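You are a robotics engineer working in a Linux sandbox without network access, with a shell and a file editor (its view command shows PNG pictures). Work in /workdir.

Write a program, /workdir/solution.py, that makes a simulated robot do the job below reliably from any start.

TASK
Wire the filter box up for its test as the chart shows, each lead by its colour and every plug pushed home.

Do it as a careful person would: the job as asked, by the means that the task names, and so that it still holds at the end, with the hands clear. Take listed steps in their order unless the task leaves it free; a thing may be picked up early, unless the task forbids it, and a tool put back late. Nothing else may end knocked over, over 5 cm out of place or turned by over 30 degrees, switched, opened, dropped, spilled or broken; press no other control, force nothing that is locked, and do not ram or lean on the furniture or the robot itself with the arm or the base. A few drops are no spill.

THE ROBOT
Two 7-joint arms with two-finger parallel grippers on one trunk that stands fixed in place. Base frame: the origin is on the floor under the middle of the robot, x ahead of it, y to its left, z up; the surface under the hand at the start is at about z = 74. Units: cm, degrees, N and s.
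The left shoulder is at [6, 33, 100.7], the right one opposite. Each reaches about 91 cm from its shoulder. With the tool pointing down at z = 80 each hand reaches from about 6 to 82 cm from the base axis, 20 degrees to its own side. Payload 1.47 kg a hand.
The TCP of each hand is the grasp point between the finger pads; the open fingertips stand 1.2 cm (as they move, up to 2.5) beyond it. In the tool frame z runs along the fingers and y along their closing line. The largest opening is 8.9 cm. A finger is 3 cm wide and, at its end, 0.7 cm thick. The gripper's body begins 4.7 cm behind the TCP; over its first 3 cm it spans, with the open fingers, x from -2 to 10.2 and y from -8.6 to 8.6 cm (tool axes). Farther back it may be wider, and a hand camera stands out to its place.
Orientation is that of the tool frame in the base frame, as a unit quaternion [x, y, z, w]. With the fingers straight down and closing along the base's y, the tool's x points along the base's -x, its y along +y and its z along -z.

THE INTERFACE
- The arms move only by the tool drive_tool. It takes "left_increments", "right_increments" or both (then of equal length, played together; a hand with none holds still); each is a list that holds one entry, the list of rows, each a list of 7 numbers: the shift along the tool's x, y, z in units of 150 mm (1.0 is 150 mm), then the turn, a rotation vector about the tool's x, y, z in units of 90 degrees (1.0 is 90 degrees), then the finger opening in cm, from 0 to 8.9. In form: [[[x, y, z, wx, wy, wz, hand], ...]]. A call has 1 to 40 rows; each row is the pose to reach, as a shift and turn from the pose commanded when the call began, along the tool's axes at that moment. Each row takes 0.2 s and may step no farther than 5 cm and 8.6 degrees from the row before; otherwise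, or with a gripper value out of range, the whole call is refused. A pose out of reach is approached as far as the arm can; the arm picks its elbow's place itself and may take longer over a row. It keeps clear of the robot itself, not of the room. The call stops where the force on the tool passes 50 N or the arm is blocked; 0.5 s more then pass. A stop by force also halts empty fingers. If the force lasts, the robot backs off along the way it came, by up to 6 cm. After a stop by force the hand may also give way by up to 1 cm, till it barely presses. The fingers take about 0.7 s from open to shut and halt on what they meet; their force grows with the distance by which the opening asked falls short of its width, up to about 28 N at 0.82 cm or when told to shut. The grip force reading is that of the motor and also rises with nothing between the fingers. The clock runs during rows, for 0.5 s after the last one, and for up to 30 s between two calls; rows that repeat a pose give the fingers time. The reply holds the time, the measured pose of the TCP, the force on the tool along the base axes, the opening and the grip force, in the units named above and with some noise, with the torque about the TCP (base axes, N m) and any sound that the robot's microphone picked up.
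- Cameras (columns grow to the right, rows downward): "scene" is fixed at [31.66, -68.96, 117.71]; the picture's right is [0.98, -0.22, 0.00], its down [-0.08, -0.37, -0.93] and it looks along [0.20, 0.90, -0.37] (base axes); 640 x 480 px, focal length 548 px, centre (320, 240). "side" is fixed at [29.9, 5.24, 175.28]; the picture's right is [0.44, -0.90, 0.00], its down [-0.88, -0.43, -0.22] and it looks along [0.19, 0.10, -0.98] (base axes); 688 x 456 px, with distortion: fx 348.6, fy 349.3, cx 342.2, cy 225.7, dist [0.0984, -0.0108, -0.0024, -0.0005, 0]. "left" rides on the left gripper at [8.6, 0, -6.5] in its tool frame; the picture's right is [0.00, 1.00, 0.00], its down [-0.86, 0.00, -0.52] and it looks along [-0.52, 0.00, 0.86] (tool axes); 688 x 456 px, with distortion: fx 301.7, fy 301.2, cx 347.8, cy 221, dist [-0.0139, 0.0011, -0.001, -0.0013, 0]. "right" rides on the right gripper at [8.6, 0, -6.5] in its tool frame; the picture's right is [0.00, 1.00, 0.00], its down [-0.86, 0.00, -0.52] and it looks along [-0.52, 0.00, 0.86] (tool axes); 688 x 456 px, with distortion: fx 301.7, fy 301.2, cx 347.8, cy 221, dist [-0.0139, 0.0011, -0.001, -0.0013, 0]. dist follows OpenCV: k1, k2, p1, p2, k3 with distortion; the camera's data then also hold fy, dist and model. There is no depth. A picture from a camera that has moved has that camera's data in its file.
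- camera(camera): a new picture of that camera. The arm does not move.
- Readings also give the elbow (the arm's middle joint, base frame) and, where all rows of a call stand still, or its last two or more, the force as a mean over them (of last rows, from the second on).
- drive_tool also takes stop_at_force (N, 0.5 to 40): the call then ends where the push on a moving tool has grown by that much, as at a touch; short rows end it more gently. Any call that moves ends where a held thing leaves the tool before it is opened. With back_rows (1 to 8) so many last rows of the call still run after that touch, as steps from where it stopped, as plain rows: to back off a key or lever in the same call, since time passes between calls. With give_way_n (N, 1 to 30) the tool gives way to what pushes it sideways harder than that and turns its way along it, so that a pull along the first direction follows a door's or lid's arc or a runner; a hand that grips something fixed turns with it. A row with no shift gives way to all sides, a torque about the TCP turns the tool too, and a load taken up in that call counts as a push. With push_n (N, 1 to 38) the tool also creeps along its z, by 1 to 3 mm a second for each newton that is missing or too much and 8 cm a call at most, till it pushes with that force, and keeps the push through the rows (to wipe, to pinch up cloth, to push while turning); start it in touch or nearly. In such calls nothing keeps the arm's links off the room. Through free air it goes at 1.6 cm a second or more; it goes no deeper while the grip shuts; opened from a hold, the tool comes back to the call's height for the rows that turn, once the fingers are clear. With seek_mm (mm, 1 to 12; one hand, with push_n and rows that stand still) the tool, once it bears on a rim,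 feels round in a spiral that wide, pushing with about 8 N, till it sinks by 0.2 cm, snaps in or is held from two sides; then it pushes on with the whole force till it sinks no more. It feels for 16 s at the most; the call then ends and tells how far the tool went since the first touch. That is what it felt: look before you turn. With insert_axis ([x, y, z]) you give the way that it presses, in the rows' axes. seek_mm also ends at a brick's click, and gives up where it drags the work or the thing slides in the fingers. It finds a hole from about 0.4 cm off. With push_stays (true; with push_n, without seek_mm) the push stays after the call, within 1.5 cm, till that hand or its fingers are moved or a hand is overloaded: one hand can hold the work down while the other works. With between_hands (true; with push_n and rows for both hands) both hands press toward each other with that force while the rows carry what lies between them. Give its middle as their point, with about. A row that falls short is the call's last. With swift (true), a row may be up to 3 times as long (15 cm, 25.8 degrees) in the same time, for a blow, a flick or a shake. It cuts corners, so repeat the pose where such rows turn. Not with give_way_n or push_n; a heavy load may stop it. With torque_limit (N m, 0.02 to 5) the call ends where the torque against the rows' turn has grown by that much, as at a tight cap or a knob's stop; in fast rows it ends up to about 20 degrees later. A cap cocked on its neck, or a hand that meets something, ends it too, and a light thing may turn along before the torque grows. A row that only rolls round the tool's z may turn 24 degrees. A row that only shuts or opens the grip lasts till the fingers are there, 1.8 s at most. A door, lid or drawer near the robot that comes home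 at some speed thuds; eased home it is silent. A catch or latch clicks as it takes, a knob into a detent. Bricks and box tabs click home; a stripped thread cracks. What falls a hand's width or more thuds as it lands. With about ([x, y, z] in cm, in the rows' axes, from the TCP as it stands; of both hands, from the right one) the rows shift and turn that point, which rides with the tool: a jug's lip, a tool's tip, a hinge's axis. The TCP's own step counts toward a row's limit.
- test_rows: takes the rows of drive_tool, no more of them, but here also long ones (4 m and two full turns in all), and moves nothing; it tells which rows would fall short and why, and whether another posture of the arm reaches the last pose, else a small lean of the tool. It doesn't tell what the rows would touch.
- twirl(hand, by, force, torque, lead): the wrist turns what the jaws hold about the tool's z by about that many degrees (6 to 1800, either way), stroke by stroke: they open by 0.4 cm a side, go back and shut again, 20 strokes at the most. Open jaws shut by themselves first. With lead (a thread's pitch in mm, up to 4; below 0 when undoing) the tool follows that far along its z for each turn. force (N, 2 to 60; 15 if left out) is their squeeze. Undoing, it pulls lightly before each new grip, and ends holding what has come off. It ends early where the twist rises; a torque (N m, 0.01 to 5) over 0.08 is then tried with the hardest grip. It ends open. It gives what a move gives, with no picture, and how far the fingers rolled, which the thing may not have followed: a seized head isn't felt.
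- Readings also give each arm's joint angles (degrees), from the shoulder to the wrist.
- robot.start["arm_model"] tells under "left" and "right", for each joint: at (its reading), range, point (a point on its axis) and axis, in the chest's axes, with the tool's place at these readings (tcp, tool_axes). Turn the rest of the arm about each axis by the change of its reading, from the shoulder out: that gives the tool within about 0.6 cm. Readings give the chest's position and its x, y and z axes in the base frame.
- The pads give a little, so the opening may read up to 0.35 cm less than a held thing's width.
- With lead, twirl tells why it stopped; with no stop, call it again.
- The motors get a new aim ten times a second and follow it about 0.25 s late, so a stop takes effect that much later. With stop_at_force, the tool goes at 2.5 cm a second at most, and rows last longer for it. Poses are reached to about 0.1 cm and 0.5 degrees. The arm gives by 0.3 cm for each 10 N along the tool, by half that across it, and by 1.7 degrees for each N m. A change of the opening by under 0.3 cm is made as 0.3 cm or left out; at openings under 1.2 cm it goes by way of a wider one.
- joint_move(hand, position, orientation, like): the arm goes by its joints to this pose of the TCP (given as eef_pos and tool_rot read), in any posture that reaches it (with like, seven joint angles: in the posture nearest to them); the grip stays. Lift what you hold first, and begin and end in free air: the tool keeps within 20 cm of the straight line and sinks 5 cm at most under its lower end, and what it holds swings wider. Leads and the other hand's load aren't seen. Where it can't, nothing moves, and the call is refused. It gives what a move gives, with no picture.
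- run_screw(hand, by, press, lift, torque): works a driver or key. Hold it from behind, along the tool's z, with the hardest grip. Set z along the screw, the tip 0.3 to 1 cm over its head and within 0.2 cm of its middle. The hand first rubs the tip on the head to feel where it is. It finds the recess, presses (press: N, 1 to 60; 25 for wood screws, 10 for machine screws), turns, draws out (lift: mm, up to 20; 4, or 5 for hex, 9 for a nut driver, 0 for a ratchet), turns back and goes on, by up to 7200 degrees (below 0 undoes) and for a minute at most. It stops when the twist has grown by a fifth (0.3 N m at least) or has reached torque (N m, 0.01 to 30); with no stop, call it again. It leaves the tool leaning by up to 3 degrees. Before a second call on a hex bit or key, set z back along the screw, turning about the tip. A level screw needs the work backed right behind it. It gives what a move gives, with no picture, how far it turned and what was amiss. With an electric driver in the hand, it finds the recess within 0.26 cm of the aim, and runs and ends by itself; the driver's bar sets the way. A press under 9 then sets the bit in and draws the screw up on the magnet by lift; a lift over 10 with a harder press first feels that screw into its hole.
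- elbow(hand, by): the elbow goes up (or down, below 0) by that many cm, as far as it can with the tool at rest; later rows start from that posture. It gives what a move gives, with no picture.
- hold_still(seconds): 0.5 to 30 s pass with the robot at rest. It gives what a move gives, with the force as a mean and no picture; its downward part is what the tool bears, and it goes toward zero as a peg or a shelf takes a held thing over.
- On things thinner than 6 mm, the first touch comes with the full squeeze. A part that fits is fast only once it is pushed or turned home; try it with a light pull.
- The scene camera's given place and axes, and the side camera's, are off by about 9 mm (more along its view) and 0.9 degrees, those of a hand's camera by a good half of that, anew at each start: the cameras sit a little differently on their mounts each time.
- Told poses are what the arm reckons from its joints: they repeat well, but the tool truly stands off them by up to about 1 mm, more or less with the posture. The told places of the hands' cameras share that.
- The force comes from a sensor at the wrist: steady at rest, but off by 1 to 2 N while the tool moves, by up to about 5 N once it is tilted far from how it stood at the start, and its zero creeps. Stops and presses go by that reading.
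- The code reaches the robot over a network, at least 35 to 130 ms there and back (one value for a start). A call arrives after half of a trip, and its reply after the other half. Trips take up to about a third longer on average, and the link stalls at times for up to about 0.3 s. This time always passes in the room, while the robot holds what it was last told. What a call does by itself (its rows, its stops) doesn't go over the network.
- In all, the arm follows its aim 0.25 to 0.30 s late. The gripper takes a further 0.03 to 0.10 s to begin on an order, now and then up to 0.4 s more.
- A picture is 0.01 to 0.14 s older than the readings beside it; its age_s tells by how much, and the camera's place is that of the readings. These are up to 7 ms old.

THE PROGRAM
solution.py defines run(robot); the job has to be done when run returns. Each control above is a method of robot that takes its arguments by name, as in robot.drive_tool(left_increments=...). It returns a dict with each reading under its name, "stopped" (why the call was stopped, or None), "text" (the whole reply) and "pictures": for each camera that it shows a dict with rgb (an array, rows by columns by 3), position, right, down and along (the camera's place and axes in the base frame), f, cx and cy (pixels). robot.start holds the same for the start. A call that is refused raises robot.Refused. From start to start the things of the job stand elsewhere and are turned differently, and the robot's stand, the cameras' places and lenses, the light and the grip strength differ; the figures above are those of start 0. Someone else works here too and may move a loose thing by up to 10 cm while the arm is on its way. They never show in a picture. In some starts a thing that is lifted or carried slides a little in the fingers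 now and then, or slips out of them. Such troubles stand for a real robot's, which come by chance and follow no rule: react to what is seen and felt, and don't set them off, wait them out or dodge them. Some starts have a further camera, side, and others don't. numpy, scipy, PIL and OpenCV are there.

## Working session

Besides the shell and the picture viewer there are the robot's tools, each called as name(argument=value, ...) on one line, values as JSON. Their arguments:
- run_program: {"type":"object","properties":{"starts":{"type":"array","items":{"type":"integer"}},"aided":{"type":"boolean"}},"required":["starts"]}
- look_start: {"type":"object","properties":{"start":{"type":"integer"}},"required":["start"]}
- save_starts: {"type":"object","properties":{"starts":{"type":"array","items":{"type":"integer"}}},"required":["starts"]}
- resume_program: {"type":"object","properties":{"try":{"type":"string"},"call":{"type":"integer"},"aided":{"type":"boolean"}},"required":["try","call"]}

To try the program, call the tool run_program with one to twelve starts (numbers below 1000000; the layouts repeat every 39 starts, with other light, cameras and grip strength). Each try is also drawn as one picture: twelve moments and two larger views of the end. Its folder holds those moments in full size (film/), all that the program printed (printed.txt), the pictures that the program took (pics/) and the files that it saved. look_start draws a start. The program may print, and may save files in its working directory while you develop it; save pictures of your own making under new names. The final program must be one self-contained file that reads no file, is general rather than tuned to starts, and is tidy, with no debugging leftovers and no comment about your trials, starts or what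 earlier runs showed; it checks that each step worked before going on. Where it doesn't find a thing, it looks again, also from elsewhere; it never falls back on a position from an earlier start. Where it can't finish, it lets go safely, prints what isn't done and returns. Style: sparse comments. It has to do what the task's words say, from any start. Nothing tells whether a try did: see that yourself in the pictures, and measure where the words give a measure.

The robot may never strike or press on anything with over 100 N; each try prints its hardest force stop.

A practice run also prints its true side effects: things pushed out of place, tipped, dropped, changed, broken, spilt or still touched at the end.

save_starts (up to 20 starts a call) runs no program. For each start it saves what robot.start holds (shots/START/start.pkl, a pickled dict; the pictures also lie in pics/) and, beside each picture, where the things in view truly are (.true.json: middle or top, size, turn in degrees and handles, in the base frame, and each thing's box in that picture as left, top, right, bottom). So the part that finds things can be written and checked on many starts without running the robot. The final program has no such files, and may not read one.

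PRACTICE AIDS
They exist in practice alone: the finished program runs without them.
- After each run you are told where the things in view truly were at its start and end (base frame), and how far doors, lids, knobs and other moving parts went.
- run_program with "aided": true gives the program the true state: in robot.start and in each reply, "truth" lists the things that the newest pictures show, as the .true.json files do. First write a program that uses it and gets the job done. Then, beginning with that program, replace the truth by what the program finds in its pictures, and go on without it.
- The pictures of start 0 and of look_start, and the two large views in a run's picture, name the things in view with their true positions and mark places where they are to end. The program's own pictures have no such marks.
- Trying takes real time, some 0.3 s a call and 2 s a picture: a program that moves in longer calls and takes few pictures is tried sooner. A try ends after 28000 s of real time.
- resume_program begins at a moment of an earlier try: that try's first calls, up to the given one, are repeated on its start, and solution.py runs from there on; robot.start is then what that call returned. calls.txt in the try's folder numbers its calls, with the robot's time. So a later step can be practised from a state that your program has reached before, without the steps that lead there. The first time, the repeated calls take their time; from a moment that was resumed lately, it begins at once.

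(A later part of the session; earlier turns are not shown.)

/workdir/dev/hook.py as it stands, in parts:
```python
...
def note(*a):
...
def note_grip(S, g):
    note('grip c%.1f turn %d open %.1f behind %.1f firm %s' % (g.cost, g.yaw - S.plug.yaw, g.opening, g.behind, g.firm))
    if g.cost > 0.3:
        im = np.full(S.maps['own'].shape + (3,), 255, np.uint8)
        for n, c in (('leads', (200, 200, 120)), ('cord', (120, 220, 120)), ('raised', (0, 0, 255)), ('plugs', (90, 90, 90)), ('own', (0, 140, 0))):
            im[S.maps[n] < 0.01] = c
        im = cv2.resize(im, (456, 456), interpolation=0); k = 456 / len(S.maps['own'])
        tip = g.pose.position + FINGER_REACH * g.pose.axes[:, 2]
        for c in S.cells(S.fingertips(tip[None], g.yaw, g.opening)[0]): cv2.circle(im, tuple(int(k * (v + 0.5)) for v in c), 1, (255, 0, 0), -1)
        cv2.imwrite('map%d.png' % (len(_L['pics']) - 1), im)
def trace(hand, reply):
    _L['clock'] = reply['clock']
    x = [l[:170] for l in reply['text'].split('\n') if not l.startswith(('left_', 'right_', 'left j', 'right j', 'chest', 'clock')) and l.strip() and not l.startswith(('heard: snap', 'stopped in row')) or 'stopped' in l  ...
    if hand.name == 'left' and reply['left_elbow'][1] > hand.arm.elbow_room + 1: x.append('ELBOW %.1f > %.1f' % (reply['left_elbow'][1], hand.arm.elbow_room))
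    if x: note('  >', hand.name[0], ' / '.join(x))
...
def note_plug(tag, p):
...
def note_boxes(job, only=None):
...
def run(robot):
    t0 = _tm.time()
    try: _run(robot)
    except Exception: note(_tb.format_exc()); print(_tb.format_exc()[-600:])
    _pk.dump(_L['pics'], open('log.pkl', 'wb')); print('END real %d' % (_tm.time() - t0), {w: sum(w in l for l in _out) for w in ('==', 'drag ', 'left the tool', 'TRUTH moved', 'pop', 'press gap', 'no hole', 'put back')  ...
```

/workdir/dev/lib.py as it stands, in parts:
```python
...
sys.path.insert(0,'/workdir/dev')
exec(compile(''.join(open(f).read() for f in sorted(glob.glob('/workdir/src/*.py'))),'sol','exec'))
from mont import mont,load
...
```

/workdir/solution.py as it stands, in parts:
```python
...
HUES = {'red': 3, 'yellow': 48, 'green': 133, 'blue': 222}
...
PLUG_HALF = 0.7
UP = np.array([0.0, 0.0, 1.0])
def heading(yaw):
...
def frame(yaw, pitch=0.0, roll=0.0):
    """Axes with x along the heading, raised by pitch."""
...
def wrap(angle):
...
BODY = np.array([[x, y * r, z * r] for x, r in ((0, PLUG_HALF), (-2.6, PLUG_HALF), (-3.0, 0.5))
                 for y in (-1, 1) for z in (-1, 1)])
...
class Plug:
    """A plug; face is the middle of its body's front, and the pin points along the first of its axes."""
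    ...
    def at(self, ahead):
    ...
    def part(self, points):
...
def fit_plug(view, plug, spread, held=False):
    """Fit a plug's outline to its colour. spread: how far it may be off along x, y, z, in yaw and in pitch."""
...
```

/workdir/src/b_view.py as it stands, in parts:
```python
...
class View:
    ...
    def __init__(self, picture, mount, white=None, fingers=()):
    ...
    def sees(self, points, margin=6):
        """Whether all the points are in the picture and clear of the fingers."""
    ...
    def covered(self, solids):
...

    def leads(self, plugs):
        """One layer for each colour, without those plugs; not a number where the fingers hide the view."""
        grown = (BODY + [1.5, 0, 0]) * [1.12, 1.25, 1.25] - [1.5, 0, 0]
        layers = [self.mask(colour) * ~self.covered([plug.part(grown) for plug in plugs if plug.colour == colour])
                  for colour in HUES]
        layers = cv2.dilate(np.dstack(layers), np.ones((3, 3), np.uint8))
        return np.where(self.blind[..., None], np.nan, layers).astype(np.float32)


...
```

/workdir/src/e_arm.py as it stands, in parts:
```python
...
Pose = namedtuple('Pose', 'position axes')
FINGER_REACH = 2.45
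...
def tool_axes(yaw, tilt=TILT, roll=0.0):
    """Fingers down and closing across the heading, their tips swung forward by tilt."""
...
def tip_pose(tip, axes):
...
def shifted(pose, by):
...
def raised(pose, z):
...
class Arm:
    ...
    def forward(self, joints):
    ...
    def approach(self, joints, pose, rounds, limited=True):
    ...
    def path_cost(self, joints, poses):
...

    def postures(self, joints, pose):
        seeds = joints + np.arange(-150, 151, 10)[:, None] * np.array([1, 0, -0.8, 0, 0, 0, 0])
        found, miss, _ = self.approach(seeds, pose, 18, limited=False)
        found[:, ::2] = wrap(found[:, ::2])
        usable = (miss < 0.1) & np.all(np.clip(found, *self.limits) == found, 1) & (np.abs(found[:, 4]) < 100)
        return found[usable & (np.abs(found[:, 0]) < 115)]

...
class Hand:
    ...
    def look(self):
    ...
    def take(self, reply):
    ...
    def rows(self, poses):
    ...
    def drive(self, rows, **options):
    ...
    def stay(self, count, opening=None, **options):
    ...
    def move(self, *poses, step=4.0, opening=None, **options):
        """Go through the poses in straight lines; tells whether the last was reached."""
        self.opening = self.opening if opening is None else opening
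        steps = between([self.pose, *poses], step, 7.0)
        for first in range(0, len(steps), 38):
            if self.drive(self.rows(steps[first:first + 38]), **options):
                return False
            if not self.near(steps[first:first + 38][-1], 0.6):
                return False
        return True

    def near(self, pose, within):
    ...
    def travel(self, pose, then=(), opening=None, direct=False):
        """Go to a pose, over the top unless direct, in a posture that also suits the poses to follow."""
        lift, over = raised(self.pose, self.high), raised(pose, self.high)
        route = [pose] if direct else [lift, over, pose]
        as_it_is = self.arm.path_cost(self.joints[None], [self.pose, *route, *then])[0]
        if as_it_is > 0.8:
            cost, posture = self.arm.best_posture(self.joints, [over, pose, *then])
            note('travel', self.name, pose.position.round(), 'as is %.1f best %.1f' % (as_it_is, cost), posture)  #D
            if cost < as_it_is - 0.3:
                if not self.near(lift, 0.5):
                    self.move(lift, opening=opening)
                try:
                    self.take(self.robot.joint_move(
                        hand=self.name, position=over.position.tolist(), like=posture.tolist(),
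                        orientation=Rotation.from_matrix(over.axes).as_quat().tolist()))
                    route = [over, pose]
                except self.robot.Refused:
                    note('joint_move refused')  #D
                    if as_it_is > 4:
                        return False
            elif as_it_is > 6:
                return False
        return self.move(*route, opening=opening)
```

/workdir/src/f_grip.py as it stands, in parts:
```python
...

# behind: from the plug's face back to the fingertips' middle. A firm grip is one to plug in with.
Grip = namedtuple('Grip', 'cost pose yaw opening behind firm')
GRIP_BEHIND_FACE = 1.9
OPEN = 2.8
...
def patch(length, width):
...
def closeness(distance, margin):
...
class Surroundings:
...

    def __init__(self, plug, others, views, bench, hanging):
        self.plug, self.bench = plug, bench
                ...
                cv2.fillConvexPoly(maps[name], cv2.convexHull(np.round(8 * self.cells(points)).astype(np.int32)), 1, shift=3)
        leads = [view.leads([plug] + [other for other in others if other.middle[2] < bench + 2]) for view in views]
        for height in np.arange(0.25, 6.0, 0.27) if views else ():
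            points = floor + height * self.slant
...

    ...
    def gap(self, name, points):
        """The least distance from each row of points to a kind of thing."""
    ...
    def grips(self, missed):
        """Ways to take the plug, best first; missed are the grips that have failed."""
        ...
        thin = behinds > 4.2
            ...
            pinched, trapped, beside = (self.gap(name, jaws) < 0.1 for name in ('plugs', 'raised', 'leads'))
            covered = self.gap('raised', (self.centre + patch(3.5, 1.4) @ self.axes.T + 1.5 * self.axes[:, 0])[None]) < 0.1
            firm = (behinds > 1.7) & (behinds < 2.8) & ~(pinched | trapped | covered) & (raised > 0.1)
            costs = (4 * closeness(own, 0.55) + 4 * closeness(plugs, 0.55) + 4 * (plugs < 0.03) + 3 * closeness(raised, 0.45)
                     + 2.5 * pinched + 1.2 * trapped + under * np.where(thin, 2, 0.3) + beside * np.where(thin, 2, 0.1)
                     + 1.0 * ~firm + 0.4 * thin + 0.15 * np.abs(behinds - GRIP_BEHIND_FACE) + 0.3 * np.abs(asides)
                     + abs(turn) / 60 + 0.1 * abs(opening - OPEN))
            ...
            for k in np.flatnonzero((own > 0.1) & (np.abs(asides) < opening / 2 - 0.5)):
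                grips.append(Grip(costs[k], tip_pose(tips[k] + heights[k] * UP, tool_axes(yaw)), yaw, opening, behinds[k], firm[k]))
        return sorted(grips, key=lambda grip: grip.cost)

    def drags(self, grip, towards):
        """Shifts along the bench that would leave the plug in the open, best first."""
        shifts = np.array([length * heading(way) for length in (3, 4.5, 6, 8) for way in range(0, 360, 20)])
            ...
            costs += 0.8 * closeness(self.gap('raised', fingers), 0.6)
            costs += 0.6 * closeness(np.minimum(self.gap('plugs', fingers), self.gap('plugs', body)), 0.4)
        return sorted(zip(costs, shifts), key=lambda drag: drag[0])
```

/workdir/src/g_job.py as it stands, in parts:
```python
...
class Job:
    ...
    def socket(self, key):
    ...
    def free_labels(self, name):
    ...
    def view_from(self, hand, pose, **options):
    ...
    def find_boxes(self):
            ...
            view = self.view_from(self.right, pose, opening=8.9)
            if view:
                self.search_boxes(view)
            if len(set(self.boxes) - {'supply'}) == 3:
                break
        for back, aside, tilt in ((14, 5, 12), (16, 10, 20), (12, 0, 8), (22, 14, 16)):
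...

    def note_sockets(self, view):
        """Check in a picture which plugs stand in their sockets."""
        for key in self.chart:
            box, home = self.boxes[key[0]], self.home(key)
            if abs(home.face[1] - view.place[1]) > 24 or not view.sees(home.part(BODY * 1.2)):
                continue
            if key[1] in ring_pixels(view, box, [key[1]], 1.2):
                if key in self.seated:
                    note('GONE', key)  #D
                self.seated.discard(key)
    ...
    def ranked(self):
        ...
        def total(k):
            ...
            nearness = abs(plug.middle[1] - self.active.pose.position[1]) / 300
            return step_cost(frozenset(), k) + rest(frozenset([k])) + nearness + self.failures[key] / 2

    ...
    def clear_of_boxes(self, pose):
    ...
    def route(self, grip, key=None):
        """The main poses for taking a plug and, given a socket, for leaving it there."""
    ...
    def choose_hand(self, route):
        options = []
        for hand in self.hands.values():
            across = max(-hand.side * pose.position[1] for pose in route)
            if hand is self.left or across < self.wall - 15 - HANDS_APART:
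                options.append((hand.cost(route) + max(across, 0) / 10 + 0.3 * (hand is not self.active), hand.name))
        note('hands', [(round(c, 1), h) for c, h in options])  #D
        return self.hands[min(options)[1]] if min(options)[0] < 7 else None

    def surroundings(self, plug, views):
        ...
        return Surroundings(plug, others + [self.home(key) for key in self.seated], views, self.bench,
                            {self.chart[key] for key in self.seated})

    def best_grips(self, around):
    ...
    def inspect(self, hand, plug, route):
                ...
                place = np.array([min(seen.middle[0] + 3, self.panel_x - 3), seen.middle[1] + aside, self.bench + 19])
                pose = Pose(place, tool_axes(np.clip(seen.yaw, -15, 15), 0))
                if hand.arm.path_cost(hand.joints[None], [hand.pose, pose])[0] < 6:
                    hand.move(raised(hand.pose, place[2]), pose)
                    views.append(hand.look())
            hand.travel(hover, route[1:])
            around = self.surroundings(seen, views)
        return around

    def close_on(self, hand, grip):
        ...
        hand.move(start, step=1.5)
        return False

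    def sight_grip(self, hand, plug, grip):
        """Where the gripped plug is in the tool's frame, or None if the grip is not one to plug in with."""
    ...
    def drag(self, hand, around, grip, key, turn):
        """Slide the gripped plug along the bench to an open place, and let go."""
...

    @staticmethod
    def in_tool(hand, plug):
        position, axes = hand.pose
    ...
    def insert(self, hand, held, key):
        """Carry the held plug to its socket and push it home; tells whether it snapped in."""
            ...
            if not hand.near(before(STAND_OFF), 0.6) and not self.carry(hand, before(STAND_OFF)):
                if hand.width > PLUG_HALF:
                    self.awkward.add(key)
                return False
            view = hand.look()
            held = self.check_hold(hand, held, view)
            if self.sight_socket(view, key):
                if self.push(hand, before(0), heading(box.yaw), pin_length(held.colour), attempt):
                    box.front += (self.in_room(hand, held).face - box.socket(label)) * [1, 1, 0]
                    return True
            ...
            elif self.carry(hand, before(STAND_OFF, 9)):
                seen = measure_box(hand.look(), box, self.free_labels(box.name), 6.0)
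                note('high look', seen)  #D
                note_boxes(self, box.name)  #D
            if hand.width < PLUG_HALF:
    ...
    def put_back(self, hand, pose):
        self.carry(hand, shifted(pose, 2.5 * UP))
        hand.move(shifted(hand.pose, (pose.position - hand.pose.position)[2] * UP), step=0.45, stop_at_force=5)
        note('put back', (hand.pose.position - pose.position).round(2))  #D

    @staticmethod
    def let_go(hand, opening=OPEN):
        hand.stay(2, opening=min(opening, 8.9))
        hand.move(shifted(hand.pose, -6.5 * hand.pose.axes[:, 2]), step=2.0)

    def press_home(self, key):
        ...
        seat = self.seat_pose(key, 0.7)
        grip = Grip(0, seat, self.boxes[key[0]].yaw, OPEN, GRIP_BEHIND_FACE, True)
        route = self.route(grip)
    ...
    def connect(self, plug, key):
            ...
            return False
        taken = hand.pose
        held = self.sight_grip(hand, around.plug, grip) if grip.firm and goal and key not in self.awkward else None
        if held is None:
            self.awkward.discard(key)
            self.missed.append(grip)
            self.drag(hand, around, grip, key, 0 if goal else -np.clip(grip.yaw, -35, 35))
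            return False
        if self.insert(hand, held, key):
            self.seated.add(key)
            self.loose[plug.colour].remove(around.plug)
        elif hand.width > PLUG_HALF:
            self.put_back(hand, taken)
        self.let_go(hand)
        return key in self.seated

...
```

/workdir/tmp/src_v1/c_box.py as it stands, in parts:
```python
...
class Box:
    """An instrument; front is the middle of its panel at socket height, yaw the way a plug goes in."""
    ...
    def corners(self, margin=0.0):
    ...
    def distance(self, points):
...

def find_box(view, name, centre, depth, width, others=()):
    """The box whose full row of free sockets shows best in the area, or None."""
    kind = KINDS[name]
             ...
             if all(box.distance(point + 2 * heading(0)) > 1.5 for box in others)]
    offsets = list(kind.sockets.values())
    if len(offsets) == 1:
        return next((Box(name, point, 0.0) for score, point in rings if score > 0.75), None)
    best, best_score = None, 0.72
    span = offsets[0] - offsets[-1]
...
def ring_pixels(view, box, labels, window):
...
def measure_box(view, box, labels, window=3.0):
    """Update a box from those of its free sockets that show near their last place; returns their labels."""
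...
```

```bash
cd /workdir; cp -r src tmp/src_v2; python - <<'E'
import re
def sub(f, a, b):
    s = open('src/' + f).read(); assert s.count(a) == 1, (f, a, s.count(a)); open('src/' + f, 'w').write(s.replace(a, b))

# --- elbow guard
sub('e_arm.py', '''    def postures(self, joints, pose):''', '''    def clear_steps(self, joints, poses, slack):
        """How many of the poses the arm passes before its elbow is nearer to the wall than that slack allows."""
        joints = joints[None]
        limit = max(self.elbow_room + slack, self.side * self.forward(joints)[3][0, 3, 1])
        for count, pose in enumerate(poses if limit < np.inf else ()):
            joints, _, elbow = self.approach(joints, pose, 2)
            if self.side * elbow[0, 1] > limit:
                return count
        return len(poses)

    def postures(self, joints, pose):''')
sub('e_arm.py', '''        for first in range(0, len(steps), 38):
            if self.drive(self.rows(steps[first:first + 38]), **options):
                return False
            if not self.near(steps[first:first + 38][-1], 0.6):
                return False
        return True
''', '''        while steps:
            count = self.arm.clear_steps(self.joints, steps[:38], 1.5)
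            if not count:
                note('swing', self.readings[self.name + '_elbow'], self.arm.elbow_room, self.joints)  #D
                self.take(self.robot.elbow(hand=self.name, by=25))
                count = self.arm.clear_steps(self.joints, steps[:38], 3.0)
                note('swung', self.readings[self.name + '_elbow'], count, len(steps))  #D
            if not count or self.drive(self.rows(steps[:count]), **options) or not self.near(steps[count - 1], 0.6):
                return False
            steps = steps[count:]
        return True
''')
sub('e_arm.py', '''                if not self.near(lift, 0.5):
                    self.move(lift, opening=opening)
''', '''                if not self.near(lift, 0.5):
                    self.move(lift, opening=opening)
                if self.pose.position[2] < self.high - 6:
                    return False
''')

# --- blue panel
sub('b_view.py', '''    def leads(self, plugs):
        """One layer for each colour, without those plugs; not a number where the fingers hide the view."""''',
'''    def leads(self, plugs, blue_box):
        """One layer for each colour, without those plugs; not a number where the picture cannot tell."""''')
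sub('b_view.py', '''        return np.where(self.blind[..., None], np.nan, layers).astype(np.float32)
''', '''        layers[self.blind] = np.nan
        layers[self.covered([blue_box.corners(0.4)]), list(HUES).index('blue')] = np.nan
        return layers
''')
sub('b_view.py', "cv2.dilate(np.dstack(layers), np.ones", "cv2.dilate(np.dstack(layers).astype(np.float32), np.ones")
sub('f_grip.py', "def __init__(self, plug, others, views, bench, hanging):", "def __init__(self, plug, others, views, bench, hanging, blue_box):")
sub('f_grip.py', "        leads = [view.leads([plug] + [other for other in others if other.middle[2] < bench + 2]) for view in views]\n",
 "        lying = [plug] + [other for other in others if other.middle[2] < bench + 2]\n        leads = [view.leads(lying, blue_box) for view in views]\n")
sub('g_job.py', "{self.chart[key] for key in self.seated})\n", "{self.chart[key] for key in self.seated}, self.boxes['filter'])\n")

# --- grips
sub('f_grip.py', '''# behind: from the plug's face back to the fingertips' middle. A firm grip is one to plug in with.
Grip = namedtuple('Grip', 'cost pose yaw opening behind firm')
''', '''# behind: from the plug's face back to the fingertips' middle. A clean grip has nothing else between the
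# fingers; a firm one is also placed so that the plug can be pushed home with it.
Grip = namedtuple('Grip', 'cost pose yaw opening behind clean firm')
''')
sub('f_grip.py', '''            firm = (behinds > 1.7) & (behinds < 2.8) & ~(pinched | trapped | covered) & (raised > 0.1)
            costs = (4 * closeness(own, 0.55) + 4 * closeness(plugs, 0.55) + 4 * (plugs < 0.03) + 3 * closeness(raised, 0.45)
                     + 2.5 * pinched + 1.2 * trapped + under * np.where(thin, 2, 0.3) + beside * np.where(thin, 2, 0.1)
                     + 1.0 * ~firm''', '''            clean = ~(pinched | trapped)
            firm = (behinds > 1.7) & (behinds < 2.8) & clean & ~covered & (raised > 0.1)
            costs = (4 * closeness(own, 0.45) + 3 * closeness(plugs, 0.45) + 4 * (plugs < 0.03) + 3 * closeness(raised, 0.45)
                     + 2.5 * pinched + 1.5 * trapped + under * np.where(thin, 2, 0.3) + beside * np.where(thin, 2, 0.1)
                     + 1.2 * ~firm''')
sub('f_grip.py', '''                grips.append(Grip(costs[k], tip_pose(tips[k] + heights[k] * UP, tool_axes(yaw)), yaw, opening, behinds[k], firm[k]))
''', '''                pose = tip_pose(tips[k] + heights[k] * UP, tool_axes(yaw))
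                grips.append(Grip(costs[k], pose, yaw, opening, behinds[k], clean[k], firm[k]))
''')
sub('f_grip.py', '''            covered = self.gap('raised', (self.centre + patch(3.5, 1.4) @ self.axes.T + 1.5 * self.axes[:, 0])[None]) < 0.1
''', '''            covered = self.gap('raised', (self.centre + patch(3.5, 1.4) @ self.axes.T + 1.5 * self.axes[:, 0])[None]) < 0.1
''')
sub('f_grip.py', '''    def drags(self, grip, towards):
        """Shifts along the bench that would leave the plug in the open, best first."""''', '''    def shifts(self, grip, towards):
        """Shifts along the bench that would leave the plug in the open, best first."""''')
sub('f_grip.py', '''            costs += 0.6 * closeness(np.minimum(self.gap('plugs', fingers), self.gap('plugs', body)), 0.4)
        return sorted(zip(costs, shifts), key=lambda drag: drag[0])
''', '''            costs += 0.3 * closeness(np.minimum(self.gap('plugs', fingers), self.gap('plugs', body)), 0.4)
        return shifts[np.argsort(costs)]

    def open_above(self):
        return self.gap('raised', (self.centre + patch(6.0, 2.4) @ self.axes.T)[None])[0] > 0.3
''')

s = open('src/g_job.py').read()
a = s.index('    def sight_grip('); b = s.index('    @staticmethod\n    def in_tool')
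s = s[:a] + '''    def between_fingers(self, hand, colour, behind):
        """A plug on the bench that points along the fingers, its face that far ahead of their middle."""
        position, axes = hand.pose
        yaw = np.degrees(np.arctan2(-axes[0, 1], axes[1, 1]))
        face = position + FINGER_REACH * axes[:, 2] + behind * heading(yaw)
        return Plug(colour, np.r_[face[:2], self.bench + PLUG_HALF], frame(yaw))

    def sight_grip(self, hand, colour, behind, spread):
        """Where the gripped plug is in the tool's frame, or None if the grip is not one to plug in with."""
        expected = self.between_fingers(hand, colour, behind)
        seen = fit_plug(hand.look(), expected, spread, held=True)
        held = self.in_tool(hand, seen)
        note_plug('shut w%.2f %s' % (hand.width, held.face.round(2)), seen)  #D
        behind += (seen.face - expected.face) @ expected.axes[:, 0]
        if abs(hand.width - 2 * PLUG_HALF) > 0.2 or seen.match < 0.45 or not 1.6 < behind < 2.9:
            return None
        if seen.match > 0.75:
            # A gripped plug is midway between the fingers, which shows the camera's remaining error.
            hand.mount = hand.mount - [0.7 * held.face[1], 0, 0, 0, 0, 0]
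        return held

    def shift_clear(self, hand, around, grip, key, turn):
        """Take the gripped plug to an open place on the bench; from under a cable it is slid, not lifted."""
        lift = (2.2 if around.open_above() else 0.2) * UP
        for shift in around.shifts(grip, self.socket(key) - 11 * heading(0)):
            moved = Plug(around.plug.colour, around.plug.face + shift, frame(around.plug.yaw + turn))
            pose = Pose(hand.pose.position + shift, frame(turn) @ hand.pose.axes)
            room = min(box.distance(np.array([moved.face, moved.at(-4)])).min() for box in self.boxes.values())
            if room > 2.5 and moved.middle[0] > self.panel_x - 25 and self.clear_of_boxes(pose):
                hand.move(shifted(hand.pose, lift), shifted(pose, lift), step=0.5, stop_at_force=7)
                note('drag', shift.round(1), lift[2], turn, hand.force)  #D
                self.lower(hand, pose.position[2])
                return

    @staticmethod
    def lower(hand, z):
        hand.move(shifted(hand.pose, (z - hand.pose.position[2]) * UP), step=0.45, stop_at_force=5)

    def regrip(self, hand, colour, behind):
        """Shift the fingers, loosened round a plug on the bench, to a firm grip; returns as sight_grip does."""
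        for _ in range(3):
            hand.stay(2, opening=OPEN)
            view = hand.look()
            guesses = [self.between_fingers(hand, colour, behind + slid) for slid in (0, -1.2, 1.2)]
            seen = max((fit_plug(view, guess, (1.0, 0.5, 0, 15, 0), held=True) for guess in guesses),
                       key=lambda plug: plug.match)
            ahead, aside, _ = (seen.face - guesses[0].face) @ guesses[0].axes
            note_plug('regrip %.1f %.1f' % (behind + ahead, aside), seen)  #D
            yaw = guesses[0].yaw + np.clip(wrap(seen.yaw - guesses[0].yaw), -15, 15)
            pose = tip_pose(seen.at(-GRIP_BEHIND_FACE), tool_axes(yaw))
            if seen.match < 0.6 or abs(aside) > 1.6 or not -1.5 < behind + ahead < 7 or not self.clear_of_boxes(pose):
                return None
            hand.move(pose, step=0.4, stop_at_force=6)
            hand.stay(3, opening=0.0)
            behind = GRIP_BEHIND_FACE + (pose.position - hand.pose.position) @ heading(yaw)
            held = self.sight_grip(hand, colour, behind, (1.0, 0.3, 0, 0, 3))
            if held:
                return held
        return None

''' + s[b:]
open('src/g_job.py', 'w').write(s)
sub('g_job.py', '''        hand.move(shifted(hand.pose, (pose.position - hand.pose.position)[2] * UP), step=0.45, stop_at_force=5)
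''', '''        self.lower(hand, pose.position[2])
''')
sub('g_job.py', "OPEN, GRIP_BEHIND_FACE, True)", "OPEN, GRIP_BEHIND_FACE, True, True)")
sub('g_job.py', '''        taken = hand.pose
        held = self.sight_grip(hand, around.plug, grip) if grip.firm and goal and key not in self.awkward else None
        if held is None:
            self.awkward.discard(key)
            self.missed.append(grip)
            self.drag(hand, around, grip, key, 0 if goal else -np.clip(grip.yaw, -35, 35))
            return False
        if self.insert(hand, held, key):
            self.seated.add(key)
            self.loose[plug.colour].remove(around.plug)
        elif hand.width > PLUG_HALF:
            self.put_back(hand, taken)
        self.let_go(hand)
''', '''        held = None
        if grip.firm and goal and key not in self.awkward:
            held = self.sight_grip(hand, plug.colour, grip.behind, (0, 0.3, 0.3, 0, 5))
        if held is None:
            self.awkward.discard(key)
            self.missed.append(grip)
            self.shift_clear(hand, around, grip, key, 0 if goal else -np.clip(grip.yaw, -35, 35))
            if goal and grip.clean and 0.12 < hand.width < 2 * PLUG_HALF + 0.3:
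                held = self.regrip(hand, plug.colour, grip.behind)
        taken = hand.pose
        if held and self.insert(hand, held, key):
            self.seated.add(key)
            self.loose[plug.colour].remove(around.plug)
        elif held and hand.width > PLUG_HALF:
            self.awkward.add(key)
            self.put_back(hand, taken)
        self.let_go(hand)
''')
sub('g_job.py', '''                if hand.width > PLUG_HALF:
                    self.awkward.add(key)
                return False
''', '''                return False
''')
sub('g_job.py', '''    def let_go(hand, opening=OPEN):
        hand.stay(2, opening=min(opening, 8.9))
''', '''    def let_go(hand):
        hand.stay(2, opening=float(np.clip(hand.width + 1.2, OPEN, 8.9)))
''')
sub('g_job.py', "self.failures[key] / 2", "0.15 * self.failures[key] ** 2")
sub('g_job.py', '''                pose = Pose(place, tool_axes(np.clip(seen.yaw, -15, 15), 0))
                if hand.arm.path_cost(hand.joints[None], [hand.pose, pose])[0] < 6:
                    hand.move(raised(hand.pose, place[2]), pose)
                    views.append(hand.look())
            hand.travel(hover, route[1:])
            around = self.surroundings(seen, views)
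''', '''                views.append(self.view_from(hand, Pose(place, tool_axes(np.clip(seen.yaw, -15, 15), 0))))
            if not hand.travel(hover, route[1:]):
                return None
            around = self.surroundings(seen, [view for view in views if view])
''')

# --- moved boxes
sub('c_box.py', '''def find_box(view, name, centre, depth, width, others=()):
    """The box whose full row of free sockets shows best in the area, or None."""''', '''def find_box(view, name, centre, depth, width, others, labels=None):
    """The box whose row of free sockets, all unless labels are given, shows best in the area, or None."""''')
sub('c_box.py', '''    offsets = list(kind.sockets.values())
    if len(offsets) == 1:
        return next((Box(name, point, 0.0) for score, point in rings if score > 0.75), None)
''', '''    offsets = [kind.sockets[label] for label in labels or kind.sockets]
    if len(offsets) == 1:
        return next((Box(name, point - offsets[0] * heading(90), 0.0) for score, point in rings if score > 0.75), None)
''')
sub('g_job.py', '''    def note_sockets(self, view):
        """Check in a picture which plugs stand in their sockets."""
        for key in self.chart:
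            box, home = self.boxes[key[0]], self.home(key)
            if abs(home.face[1] - view.place[1]) > 24 or not view.sees(home.part(BODY * 1.2)):
                continue
''', '''    def in_sight(self, view, key):
        """Whether a socket, with or without a plug in it, shows well in a picture."""
        points = self.socket(key) + BODY * 1.2 @ frame(self.boxes[key[0]].yaw).T
        return abs(points[0, 1] - view.place[1]) < 24 and view.sees(points)

    def follow_boxes(self, view):
        """Find again a box that has neither its free sockets nor its plugs where they were."""
        for name, box in self.boxes.items():
            free = self.free_labels(name)
            expected = [label for label in free if self.in_sight(view, (name, label))]
            if len(ring_pixels(view, box, expected, 1.2)) == len(expected):
                continue
            homes = [self.home(key) for key in self.chart if key[0] == name and self.in_sight(view, key)]
            if any(fit_plug(view, home, (0.8, 0.3, 0.1, 0, 0)).match > 0.65 for home in homes):
                continue
            others = [other for other in self.boxes.values() if other is not box]
            found = find_box(view, name, box.front, 24, box.kind.width + 20, others, free)
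            note('lost box', name, expected, found and found.front)  #D
            if found and measure_box(view, found, free) and np.linalg.norm(found.front - box.front) > 0.6:
                box.front, box.yaw = found.front, found.yaw
                note('BOX MOVED')  #D
                note_boxes(self, name)  #D

    def note_sockets(self, view):
        """Check in a picture which plugs stand in their sockets."""
        for key in self.chart:
            box, home = self.boxes[key[0]], self.home(key)
            if not self.in_sight(view, key):
                continue
''')
sub('g_job.py', '''        if view:
            self.note_sockets(view)
''', '''        if view:
            self.follow_boxes(view)
            self.note_sockets(view)
''')
sub('g_job.py', '''                seen = measure_box(hand.look(), box, self.free_labels(box.name), 6.0)
                note('high look', seen)  #D
''', '''                view = hand.look()
                self.follow_boxes(view)
                measure_box(view, box, self.free_labels(box.name))
                note('high look')  #D
''')
sub('g_job.py', '''        for hand in self.hands.values():
            hand.move(raised(hand.pose, hand.high), opening=max(hand.opening, OPEN))
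''', '''        for hand in self.hands.values():
            if hand.opening < PLUG_HALF:
                self.lower(hand, self.bench + PLUG_HALF + FINGER_REACH)
                self.let_go(hand)
            hand.move(raised(hand.pose, hand.high))
''')

h = open('dev/hook.py').read()
h = h.replace("('heard: snap', 'stopped in row')", "('heard: snap', 'stopped in row', 'stops so far')")
h = h.replace("firm %s' % (g.cost, g.yaw - S.plug.yaw, g.opening, g.behind, g.firm)", "clean %d firm %d' % (g.cost, g.yaw - S.plug.yaw, g.opening, g.behind, g.clean, g.firm)")
h = h.replace("'no hole', 'put back')", "'no hole', 'put back', 'regrip', 'leant', 'blocked', 'swing', 'lost box', 'BOX MOVED', 'GONE', 'seek')")
h = h.replace("print('END real %d' % (_tm.time() - t0),", "print('END',")
open('dev/hook.py', 'w').write(h)
E
cat > dev/final.py <<'E'
import glob, re
s = ''.join(open(f).read() for f in sorted(glob.glob('/workdir/src/*.py')))
s = ''.join(l for l in s.splitlines(True) if not l.rstrip().endswith('#D'))
s = re.sub(r'\n\n\n(?= )', '\n\n', s)
s = re.sub(r'\n{4,}', '\n\n\n', s).rstrip() + '\n'
assert 'note(' not in s.replace('_note(', '') and 'trace(' not in s
open('/workdir/solution.py', 'w').write(s)
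E
cat > dev/build.sh <<'E'
cd /workdir
if [ "$1" = final ]; then python dev/final.py; else cat src/*.py dev/hook.py $1 > solution.py; fi
python -m py_compile solution.py && echo built
E
bash dev/build.sh final; python -m pyflakes solution.py; bash dev/build.sh; nproc
```

```text
built
2Sorry: IndentationError: expected an indented block after 'if' statement on line 995 (solution.py, line 996)
python3.13: No module named pyflakes
```

```bash
cd /workdir; python - <<'E'
s=open('src/g_job.py').read()
s=s.replace("""                if key in self.seated:
                    note('GONE'""","""                if key in self.seated:  #D
                    note('GONE'""")
open('src/g_job.py','w').write(s)
E
bash dev/build.sh final; wc solution.py; bash dev/build.sh
```

```text
built
 1382  8020 69814 solution.py
built
```

run_program(starts=[2,8,9,10,11,12,14,15], aided=true)

```text
start 2: the program ran to its end; ended at 505 s after 274 calls; force stops 0; side effects: none; picture: runs/015_start2/film.png
truly, at the start (base frame, cm): red lead middle [34.4, 35.1, 74.3]; red plug middle [43.1, 44.3, 74.7], turned -60.0 degrees; red plug middle [46.6, 38.0, 74.7], turned -60.0 degrees; yellow lead middle [26.6, 23.7, 74.3]; yellow plug middle [39.0, 25.2, 74.7], turned -95.0 degrees; yellow plug middle [38.8, 20.5, 74.7], turned -96.0 degrees; green lead middle [31.7, -2.5, 74.4]; green plug middle [42.6, 4.5, 74.7], turned -73.0 degrees; green plug middle [44.6, -2.3, 74.7], turned -75.0 degrees; blue lead middle [33.4, -10.0, 74.4]; blue plug middle [45.8, -9.0, 74.7], turned -100.0 degrees; blue plug middle [45.4, -15.4, 74.7], turned -101.0 degrees; oscilloscope middle [57.6, 6.0, 80.7], turned -90.0 degrees; signal generator middle [57.5, -12.5, 78.7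], turned -90.0 degrees; power unit middle [58.0, 36.5, 78.2], turned -90.0 degrees; filter box middle [58.0, 24.0, 77.7], turned -90.0 degrees
truly, at the end (base frame, cm): red lead middle [38.7, 32.2, 76.1]; red plug middle [50.6, 36.5, 78.2], turned -90.0 degrees; red plug middle [50.7, 28.8, 78.2], turned -90.0 degrees; yellow lead middle [38.9, 17.8, 76.0]; yellow plug middle [50.9, 24.0, 78.2], turned -90.0 degrees; yellow plug middle [50.8, 11.6, 78.2], turned -90.0 degrees; green lead middle [40.7, 5.4, 76.4]; green plug middle [50.9, 19.2, 78.2], turned -90.0 degrees; green plug middle [50.9, -8.5, 78.2], turned -90.0 degrees; blue lead middle [39.2, -7.2, 75.9]; blue plug middle [50.9, 0.4, 78.2], turned -90.0 degrees; blue plug middle [50.9, -15.5, 78.2], turned -90.0 degrees; signal generator middle [57.6, -12.5, 78.7], turned -90.0 degrees; filter box middle [58.1, 24.0, 77.7], turned -90.0 degrees; oscilloscope middle [57.6, 6.0, 80.7], turned -90.0 degrees; power unit middle [58.0, 36.5, 78.2], turned -90.0 degrees
END {'==': 13, 'drag ': 6, 'regrip': 2}

start 8: the program ran to its end; ended at 311 s after 174 calls; force stops 0; side effects: none; picture: runs/015_start8/film.png
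truly, at the start (base frame, cm): red lead middle [33.8, 11.8, 74.4]; red plug middle [46.1, 16.9, 74.7], turned -80.0 degrees; red plug middle [45.4, 10.3, 74.7], turned -76.0 degrees; yellow lead middle [38.5, 2.3, 74.4]; yellow plug middle [51.3, 0.6, 74.7], turned -114.0 degrees; yellow plug middle [48.4, -6.0, 74.7], turned -115.0 degrees; green lead middle [37.8, -19.3, 74.3]; green plug middle [50.7, -18.5, 74.7], turned -103.0 degrees; green plug middle [49.1, -25.5, 74.7], turned -103.0 degrees; blue lead middle [32.5, -38.5, 74.3]; blue plug middle [44.0, -32.6, 74.7], turned -79.0 degrees; blue plug middle [45.4, -39.7, 74.7], turned -79.0 degrees; power unit middle [62.0, 17.4, 78.2], turned -87.0 degrees; filter box middle [63.0, 4.0, 77.7], turned -90.0 degrees; oscilloscope middle [62.5, -14.0, 80.7], turned -90.0 degrees; signal generator middle [62.5, -32.5, 78.7], turned -90.0 degrees
truly, at the end (base frame, cm): red lead middle [43.8, 9.6, 76.4]; red plug middle [54.5, 17.0, 78.3], turned -87.0 degrees; red plug middle [55.6, 8.8, 78.3], turned -90.0 degrees; yellow lead middle [43.9, -1.2, 76.0]; yellow plug middle [55.9, 4.0, 78.2], turned -90.0 degrees; yellow plug middle [55.8, -8.4, 78.2], turned -90.0 degrees; green lead middle [45.8, -14.6, 76.2]; green plug middle [55.9, -0.8, 78.2], turned -90.0 degrees; green plug middle [55.8, -28.5, 78.2], turned -90.0 degrees; blue lead middle [44.1, -27.7, 76.0]; blue plug middle [55.9, -19.6, 78.2], turned -90.0 degrees; blue plug middle [55.9, -35.5, 78.2], turned -90.0 degrees; signal generator middle [62.6, -32.5, 78.7], turned -90.0 degrees; filter box middle [63.1, 4.0, 77.7], turned -90.0 degrees; power unit middle [62.0, 17.4, 78.2], turned -87.0 degrees; oscilloscope middle [62.6, -14.0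, 80.7], turned -90.0 degrees
END {'==': 8, 'seek': 2}

start 9: the program ran to its end; ended at 671 s after 359 calls; force stops 0; side effects: none; picture: runs/015_start9/film.png
truly, at the start (base frame, cm): red lead middle [37.0, 29.0, 74.3]; red plug middle [48.9, 33.5, 74.7], turned -86.0 degrees; red plug middle [49.4, 26.4, 74.7], turned -86.0 degrees; yellow lead middle [32.2, 13.0, 74.4]; yellow plug middle [43.1, 20.7, 74.7], turned -69.0 degrees; yellow plug middle [44.5, 13.9, 74.7], turned -70.0 degrees; green lead middle [34.0, 5.5, 74.4]; green plug middle [46.7, 7.5, 74.7], turned -97.0 degrees; green plug middle [45.9, 0.3, 74.7], turned -99.0 degrees; blue lead middle [24.9, -10.3, 74.0]; blue plug middle [37.7, -10.3, 74.7], turned -106.0 degrees; blue plug middle [35.7, -17.2, 74.7], turned -106.0 degrees; oscilloscope middle [62.6, 1.0, 80.7], turned -90.0 degrees; signal generator middle [62.5, -17.5, 78.7], turned -90.0 degrees; power unit middle [60.9, 33.5, 78.2], turned -77.0 degrees; filter box middle [63.0, 19.0, 77.7], turned -90.0 degrees
truly, at the end (base frame, cm): red lead middle [43.1, 25.6, 76.1]; red plug middle [53.8, 31.8, 78.2], turned -77.0 degrees; red plug middle [55.7, 23.8, 78.2], turned -90.0 degrees; yellow lead middle [43.5, 12.1, 75.4]; yellow plug middle [55.9, 19.0, 78.2], turned -89.0 degrees; yellow plug middle [51.5, 14.6, 76.1], turned -75.0 degrees; green lead middle [44.2, -1.1, 75.4]; green plug middle [52.4, 15.1, 74.7], turned -52.0 degrees; green plug middle [55.9, -13.5, 78.2], turned -91.0 degrees; blue lead middle [44.0, -12.5, 76.0]; blue plug middle [55.8, -4.5, 78.2], turned -90.0 degrees; blue plug middle [55.8, -20.5, 78.2], turned -90.0 degrees; signal generator middle [62.6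, -17.5, 78.7], turned -90.0 degrees; filter box middle [63.1, 19.0, 77.7], turned -90.0 degrees; oscilloscope middle [62.6, 1.1, 80.7], turned -90.0 degrees; power unit middle [61.0, 33.5, 78.2], turned -77.0 degrees
Not plugged in: scope CH A, filter IN
END {'==': 18, 'drag ': 9, 'pop': 1, 'put back': 1, 'GONE': 1, 'seek': 4}

start 10: the program ran to its end; ended at 332 s after 189 calls; force stops 0; side effects: none; picture: runs/015_start10/film.png
truly, at the start (base frame, cm): red lead middle [48.4, 22.1, 74.3]; red plug middle [61.0, 23.8, 74.7], turned -99.0 degrees; red plug middle [59.9, 16.7, 74.7], turned -99.0 degrees; yellow lead middle [45.8, 1.6, 74.3]; yellow plug middle [56.9, 8.2, 74.7], turned -75.0 degrees; yellow plug middle [58.7, 1.2, 74.7], turned -75.0 degrees; green lead middle [41.3, -10.3, 74.3]; green plug middle [54.2, -9.8, 74.7], turned -104.0 degrees; green plug middle [52.4, -16.8, 74.7], turned -104.0 degrees; blue lead middle [41.6, -25.4, 74.3]; blue plug middle [54.4, -23.9, 74.7], turned -99.0 degrees; blue plug middle [53.3, -31.0, 74.7], turned -99.0 degrees; power unit middle [73.0, 21.5, 78.2], turned -90.0 degrees; signal generator middle [72.5, -27.5, 78.7], turned -90.0 degrees; filter box middle [73.0, 9.0, 77.7], turned -90.0 degrees; oscilloscope middle [72.5, -9.0, 80.7], turned -90.0 degrees
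truly, at the end (base frame, cm): red lead middle [53.7, 17.2, 76.1]; red plug middle [65.7, 21.5, 78.2], turned -90.0 degrees; red plug middle [65.7, 13.8, 78.2], turned -90.0 degrees; yellow lead middle [53.9, 2.6, 76.0]; yellow plug middle [65.9, 9.0, 78.2], turned -90.0 degrees; yellow plug middle [65.8, -3.4, 78.2], turned -90.0 degrees; green lead middle [55.8, -9.6, 76.2]; green plug middle [65.9, 4.2, 78.2], turned -89.0 degrees; green plug middle [65.9, -23.4, 78.2], turned -91.0 degrees; blue lead middle [54.0, -22.6, 76.1]; blue plug middle [65.9, -14.6, 78.2], turned -90.0 degrees; blue plug middle [65.8, -30.5, 78.2], turned -90.0 degrees; signal generator middle [72.6, -27.5, 78.7], turned -90.0 degrees; filter box middle [73.1, 9.0, 77.7], turned -90.0 degrees; oscilloscope middle [72.6, -9.0, 80.7], turned -90.0 degrees; power unit middle [73.1, 21.5, 78.2], turned -90.0 degrees
END {'==': 8, 'drag ': 1, 'regrip': 2, 'seek': 2}

start 11: the program ran to its end; ended at 412 s after 248 calls; force stops 0; side effects: none; picture: runs/015_start11/film.png
truly, at the start (base frame, cm): red lead middle [36.1, 16.4, 74.4]; red plug middle [49.0, 19.1, 74.7], turned -94.0 degrees; red plug middle [47.5, 12.3, 74.7], turned -91.0 degrees; yellow lead middle [33.3, 8.1, 74.4]; yellow plug middle [45.4, 8.1, 74.7], turned -108.0 degrees; yellow plug middle [45.0, 1.4, 74.7], turned -104.0 degrees; green lead middle [32.3, -23.2, 74.3]; green plug middle [40.8, -13.4, 74.7], turned -57.0 degrees; green plug middle [44.7, -19.5, 74.7], turned -57.0 degrees; blue lead middle [38.1, -36.4, 74.3]; blue plug middle [49.7, -30.7, 74.7], turned -80.0 degrees; blue plug middle [50.9, -37.8, 74.7], turned -80.0 degrees; power unit middle [63.0, 16.5,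 78.2], turned -90.0 degrees; oscilloscope middle [62.5, -14.0, 80.7], turned -90.0 degrees; filter box middle [63.0, 4.0, 77.7], turned -90.0 degrees; signal generator middle [62.5, -32.5, 78.7], turned -90.0 degrees
truly, at the end (base frame, cm): red lead middle [44.0, 9.4, 76.1]; red plug middle [55.6, 16.5, 78.2], turned -90.0 degrees; red plug middle [55.0, 6.8, 75.2], turned -69.0 degrees; yellow lead middle [43.9, -1.8, 76.0]; yellow plug middle [55.9, 4.0, 78.2], turned -90.0 degrees; yellow plug middle [55.9, -8.4, 78.2], turned -90.0 degrees; green lead middle [45.8, -14.6, 76.2]; green plug middle [55.9, -0.8, 78.2], turned -90.0 degrees; green plug middle [55.9, -28.4, 78.2], turned -91.0 degrees; blue lead middle [44.0, -27.6, 76.1]; blue plug middle [55.9, -19.6, 78.2], turned -90.0 degrees; blue plug middle [55.8, -35.5, 78.2], turned -90.0 degrees; signal generator middle [62.6, -32.5, 78.7], turned -90.0 degrees; filter box middle [63.1, 4.0, 77.7], turned -90.0 degrees; power unit middle [63.0, 16.5, 78.2], turned -90.0 degrees; oscilloscope middle [62.6, -14.0, 80.7], turned -90.0 degrees
Not plugged in: filter 9V
END {'==': 10, 'drag ': 3, 'regrip': 2, 'leant': 2, 'blocked': 1, 'seek': 1}

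start 12: the program ran to its end; ended at 372 s after 219 calls; force stops 0; side effects: none; picture: runs/015_start12/film.png
truly, at the start (base frame, cm): red lead middle [41.0, 15.0, 74.3]; red plug middle [53.5, 16.9, 74.7], turned -98.0 degrees; red plug middle [52.5, 9.7, 74.7], turned -98.0 degrees; yellow lead middle [43.2, -4.1, 74.3]; yellow plug middle [55.6, -0.7, 74.7], turned -91.0 degrees; yellow plug middle [55.5, -7.9, 74.7], turned -91.0 degrees; green lead middle [43.4, -19.6, 74.3]; green plug middle [54.5, -13.1, 74.7], turned -75.0 degrees; green plug middle [56.3, -20.1, 74.7], turned -81.0 degrees; blue lead middle [41.3, -26.5, 74.4]; blue plug middle [54.1, -27.8, 74.7], turned -106.0 degrees; blue plug middle [52.1, -32.2, 74.7], turned -102.0 degrees; oscilloscope middle [67.5, -14.0, 80.7], turned -90.0 degrees; power unit middle [68.0, 16.5, 78.2], turned -90.0 degrees; filter box middle [68.0, 4.0, 77.7], turned -90.0 degrees; signal generator middle [66.2, -33.5, 78.7], turned -94.0 degrees
truly, at the end (base frame, cm): red lead middle [48.7, 12.3, 76.3]; red plug middle [60.5, 16.5, 78.3], turned -90.0 degrees; red plug middle [60.7, 8.8, 78.2], turned -90.0 degrees; yellow lead middle [48.9, -1.9, 75.9]; yellow plug middle [60.9, 4.0, 78.2], turned -90.0 degrees; yellow plug middle [60.8, -8.4, 78.2], turned -90.0 degrees; green lead middle [50.6, -13.9, 76.4]; green plug middle [60.9, -0.8, 78.2], turned -90.0 degrees; green plug middle [60.1, -28.9, 78.2], turned -95.0 degrees; blue lead middle [48.4, -27.3, 76.0]; blue plug middle [60.8, -19.6, 78.2], turned -90.0 degrees; blue plug middle [59.5, -35.9, 78.2], turned -94.0 degrees; signal generator middle [66.5, -33.5, 78.7], turned -94.0 degrees; filter box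 middle [68.1, 4.0, 77.7], turned -90.0 degrees; oscilloscope middle [67.6, -14.0, 80.7], turned -90.0 degrees; power unit middle [68.0, 16.5, 78.2], turned -90.0 degrees
END {'==': 9, 'drag ': 3, 'regrip': 2, 'leant': 1, 'blocked': 1, 'swing': 1, 'seek': 2}

start 14: the program ran to its end; ended at 401 s after 211 calls; force stops 0; side effects: none; picture: runs/015_start14/film.png
truly, at the start (base frame, cm): red lead middle [44.9, 35.8, 74.3]; red plug middle [56.6, 40.7, 74.7], turned -84.0 degrees; red plug middle [57.3, 33.5, 74.7], turned -84.0 degrees; yellow lead middle [48.0, 17.7, 74.3]; yellow plug middle [60.6, 20.4, 74.7], turned -94.0 degrees; yellow plug middle [60.0, 13.2, 74.7], turned -94.0 degrees; green lead middle [48.0, 4.8, 74.3]; green plug middle [60.6, 7.7, 74.7], turned -93.0 degrees; green plug middle [60.2, 0.5, 74.7], turned -93.0 degrees; blue lead middle [40.1, -16.1, 74.3]; blue plug middle [47.5, -5.6, 74.7], turned -51.0 degrees; blue plug middle [52.0, -11.2, 74.7], turned -51.0 degrees; oscilloscope middle [72.5, 6.0, 80.7], turned -90.0 degrees; signal generator middle [72.5, -12.5, 78.7], turned -90.0 degrees
truly, at the end (base frame, cm): red lead middle [53.8, 32.3, 76.1]; red plug middle [65.7, 36.5, 78.2], turned -90.0 degrees; red plug middle [65.7, 28.7, 78.2], turned -90.0 degrees; yellow lead middle [53.9, 18.1, 76.0]; yellow plug middle [65.9, 23.9, 78.2], turned -90.0 degrees; yellow plug middle [65.8, 11.5, 78.2], turned -90.0 degrees; green lead middle [55.8, 5.1, 76.2]; green plug middle [65.9, 19.1, 78.2], turned -89.0 degrees; green plug middle [65.9, -8.5, 78.2], turned -90.0 degrees; blue lead middle [54.1, -7.7, 76.1]; blue plug middle [65.9, 0.3, 78.2], turned -90.0 degrees; blue plug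 middle [65.9, -15.5, 78.2], turned -90.0 degrees; signal generator middle [72.6, -12.5, 78.7], turned -90.0 degrees; filter box middle [73.1, 23.9, 77.7], turned -90.0 degrees; oscilloscope middle [72.6, 6.0, 80.7], turned -90.0 degrees; power unit middle [73.1, 36.5, 78.2], turned -90.0 degrees
END {'==': 9, 'drag ': 2, 'regrip': 2, 'seek': 2}

start 15: the program ran to its end; ended at 367 s after 210 calls; force stops 0; side effects: none; picture: runs/015_start15/film.png
truly, at the start (base frame, cm): red lead middle [35.1, 9.4, 74.4]; red plug middle [42.5, 19.5, 74.7], turned -57.0 degrees; red plug middle [47.2, 13.8, 74.7], turned -53.0 degrees; yellow lead middle [34.1, 2.3, 74.4]; yellow plug middle [47.1, 1.0, 74.7], turned -111.0 degrees; yellow plug middle [44.2, -5.6, 74.7], turned -113.0 degrees; green lead middle [26.0, -13.4, 74.3]; green plug middle [38.4, -9.6, 74.7], turned -89.0 degrees; green plug middle [38.5, -16.8, 74.7], turned -89.0 degrees; blue lead middle [32.8, -30.5, 74.3]; blue plug middle [45.2, -34.1, 74.7], turned -122.0 degrees; blue plug middle [41.3, -40.2, 74.7], turned -122.0 degrees; oscilloscope middle [57.5, -14.0, 80.7], turned -90.0 degrees; signal generator middle [57.1, -33.2, 78.7], turned -93.0 degrees; filter box middle [58.0, 4.0, 77.7], turned -90.0 degrees; power unit middle [58.0, 16.5, 78.2], turned -90.0 degrees
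truly, at the end (base frame, cm): red lead middle [38.9, 11.0, 76.2]; red plug middle [50.6, 16.5, 78.3], turned -90.0 degrees; red plug middle [50.7, 8.8, 78.2], turned -90.0 degrees; yellow lead middle [39.2, 0.1, 76.0]; yellow plug middle [50.9, 4.0, 78.2], turned -90.0 degrees; yellow plug middle [50.8, -8.4, 78.2], turned -90.0 degrees; green lead middle [40.8, -14.5, 75.9]; green plug middle [50.9, -0.8, 78.2], turned -90.0 degrees; green plug middle [50.6, -29.0, 78.2], turned -92.0 degrees; blue lead middle [38.8, -27.6, 76.1]; blue plug middle [50.8, -19.6, 78.2], turned -90.0 degrees; blue plug middle [50.4, -36.0, 78.2], turned -92.0 degrees; signal generator middle [57.3, -33.2, 78.7], turned -92.0 degrees; filter box middle [58.1, 4.0, 77.7], turned -90.0 degrees; oscilloscope middle [57.6, -14.0, 80.7], turned -90.0 degrees; power unit middle [58.0, 16.5, 78.2], turned -90.0 degrees
END {'==': 10, 'drag ': 2, 'regrip': 2, 'seek': 3}
```

```bash
cd /workdir; cat > dev/n.sh <<'E'
# usage: n.sh RUN t0 t1
awk -F'[][|]' -v a=$2 -v b=$3 '$2>=a && $2<=b' /workdir/runs/$1/notes.txt | grep -v -E "${4:-sock |rank|hands|  > l the left tool went|  > r the right tool went|down |held |carry True|hole |mouth }" | cut -c1-${5:-170}
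E
grep -h -B4 -A4 -E 'leant|swing' runs/015_start1[12]/notes.txt | cut -c1-230
```

```text
[1|0] found generator [ 57.  -32.9  78.2] 1
[1|0] found supply [56.1 14.  78.2] 0
[4|0] travel left [43.  3. 96.] as is 7.2 best 0.0 [  70.1    -4.08  -28.23  124.32  -10.88   52.27 -132.04]
[10|3] travel left [45.  6. 88.] as is 100.0 best 1.3 [  62.62   -7.09  -30.85  128.46    7.67   46.84 -168.94]
[16|3]   > l the left forearm leant on something, up to 20 N / stopped in row 1 (left hand): the arm was blocked (forearm on something outside); the commanded pose is now the measured one / ELBOW 38.8 > 33.7
[16|3] travel left [45.  3. 85.] as is 3.9 best 0.1 [ 57.92  -8.84 -13.97 136.8  -50.48  34.68 -98.08]
[18|3]   > l the left forearm leant on something, up to 9 N
[24|7] travel left [42. 13. 96.] as is 3.3 best 0.1 [  20.89  -13.89    8.61  133.57   -1.34   56.31 -139.97]
[35|11] cal 66 [0.33 0.56 0.8 ] {'left': array([-0.27,  0.38,  0.24, -0.23, -0.28, -0.35]), 'right': array([ 0.35, -0.13, -0.94, -0.31,  0.48,  0.58])} 74.04542221576202 [152.12 145.38 132.19] [153.6  147.98 132.31]
[35|11] box scope [ 56.99 -14.04  78.25] 0.2 err [ 0.04 -0.04] 0.2
[35|11] box filter [56.98  3.98 78.25] -0.0 err [-0.02 -0.02] -0.0
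--
[1|0] found filter [61.9  3.3 78.2] 0
[1|0] found generator [ 60.8 -33.4  78.2] -4
[1|0] found supply [61.8 15.6 78.2] 0
[9|3] travel left [50.  7. 88.] as is 1.2 best 1.7 [ -42.7     2.23   70.06  120.62   10.6    48.78 -174.99]
[13|3]   > l the left forearm leant on something, up to 50 N / hardest press of base, trunk or arm so far: 33 N / stopped in row 8 (left hand): the arm was blocked (forearm on something outside); the commanded pose is now the meas
[13|3] travel left [50.  4. 85.] as is 1.6 best 0.1 [-67.75  10.73 108.22 130.82 -59.42  37.25 -97.4 ]
[13|3] swing [20.81, 38.39, 126.0] 34.82185662808371 [ -39.    27.8   75.1  125.2  -40.1   40.  -124. ]
[15|3]   > l left hand out of reach, approached as far as the arm can: row 1 / hardest press of base, trunk or arm so far: 33 N
[15|3] swung [16.49, 32.4, 128.51] 3 3
[16|3]   > l hardest press of base, trunk or arm so far: 33 N
[18|3]   > l hardest press of base, trunk or arm so far: 33 N
```

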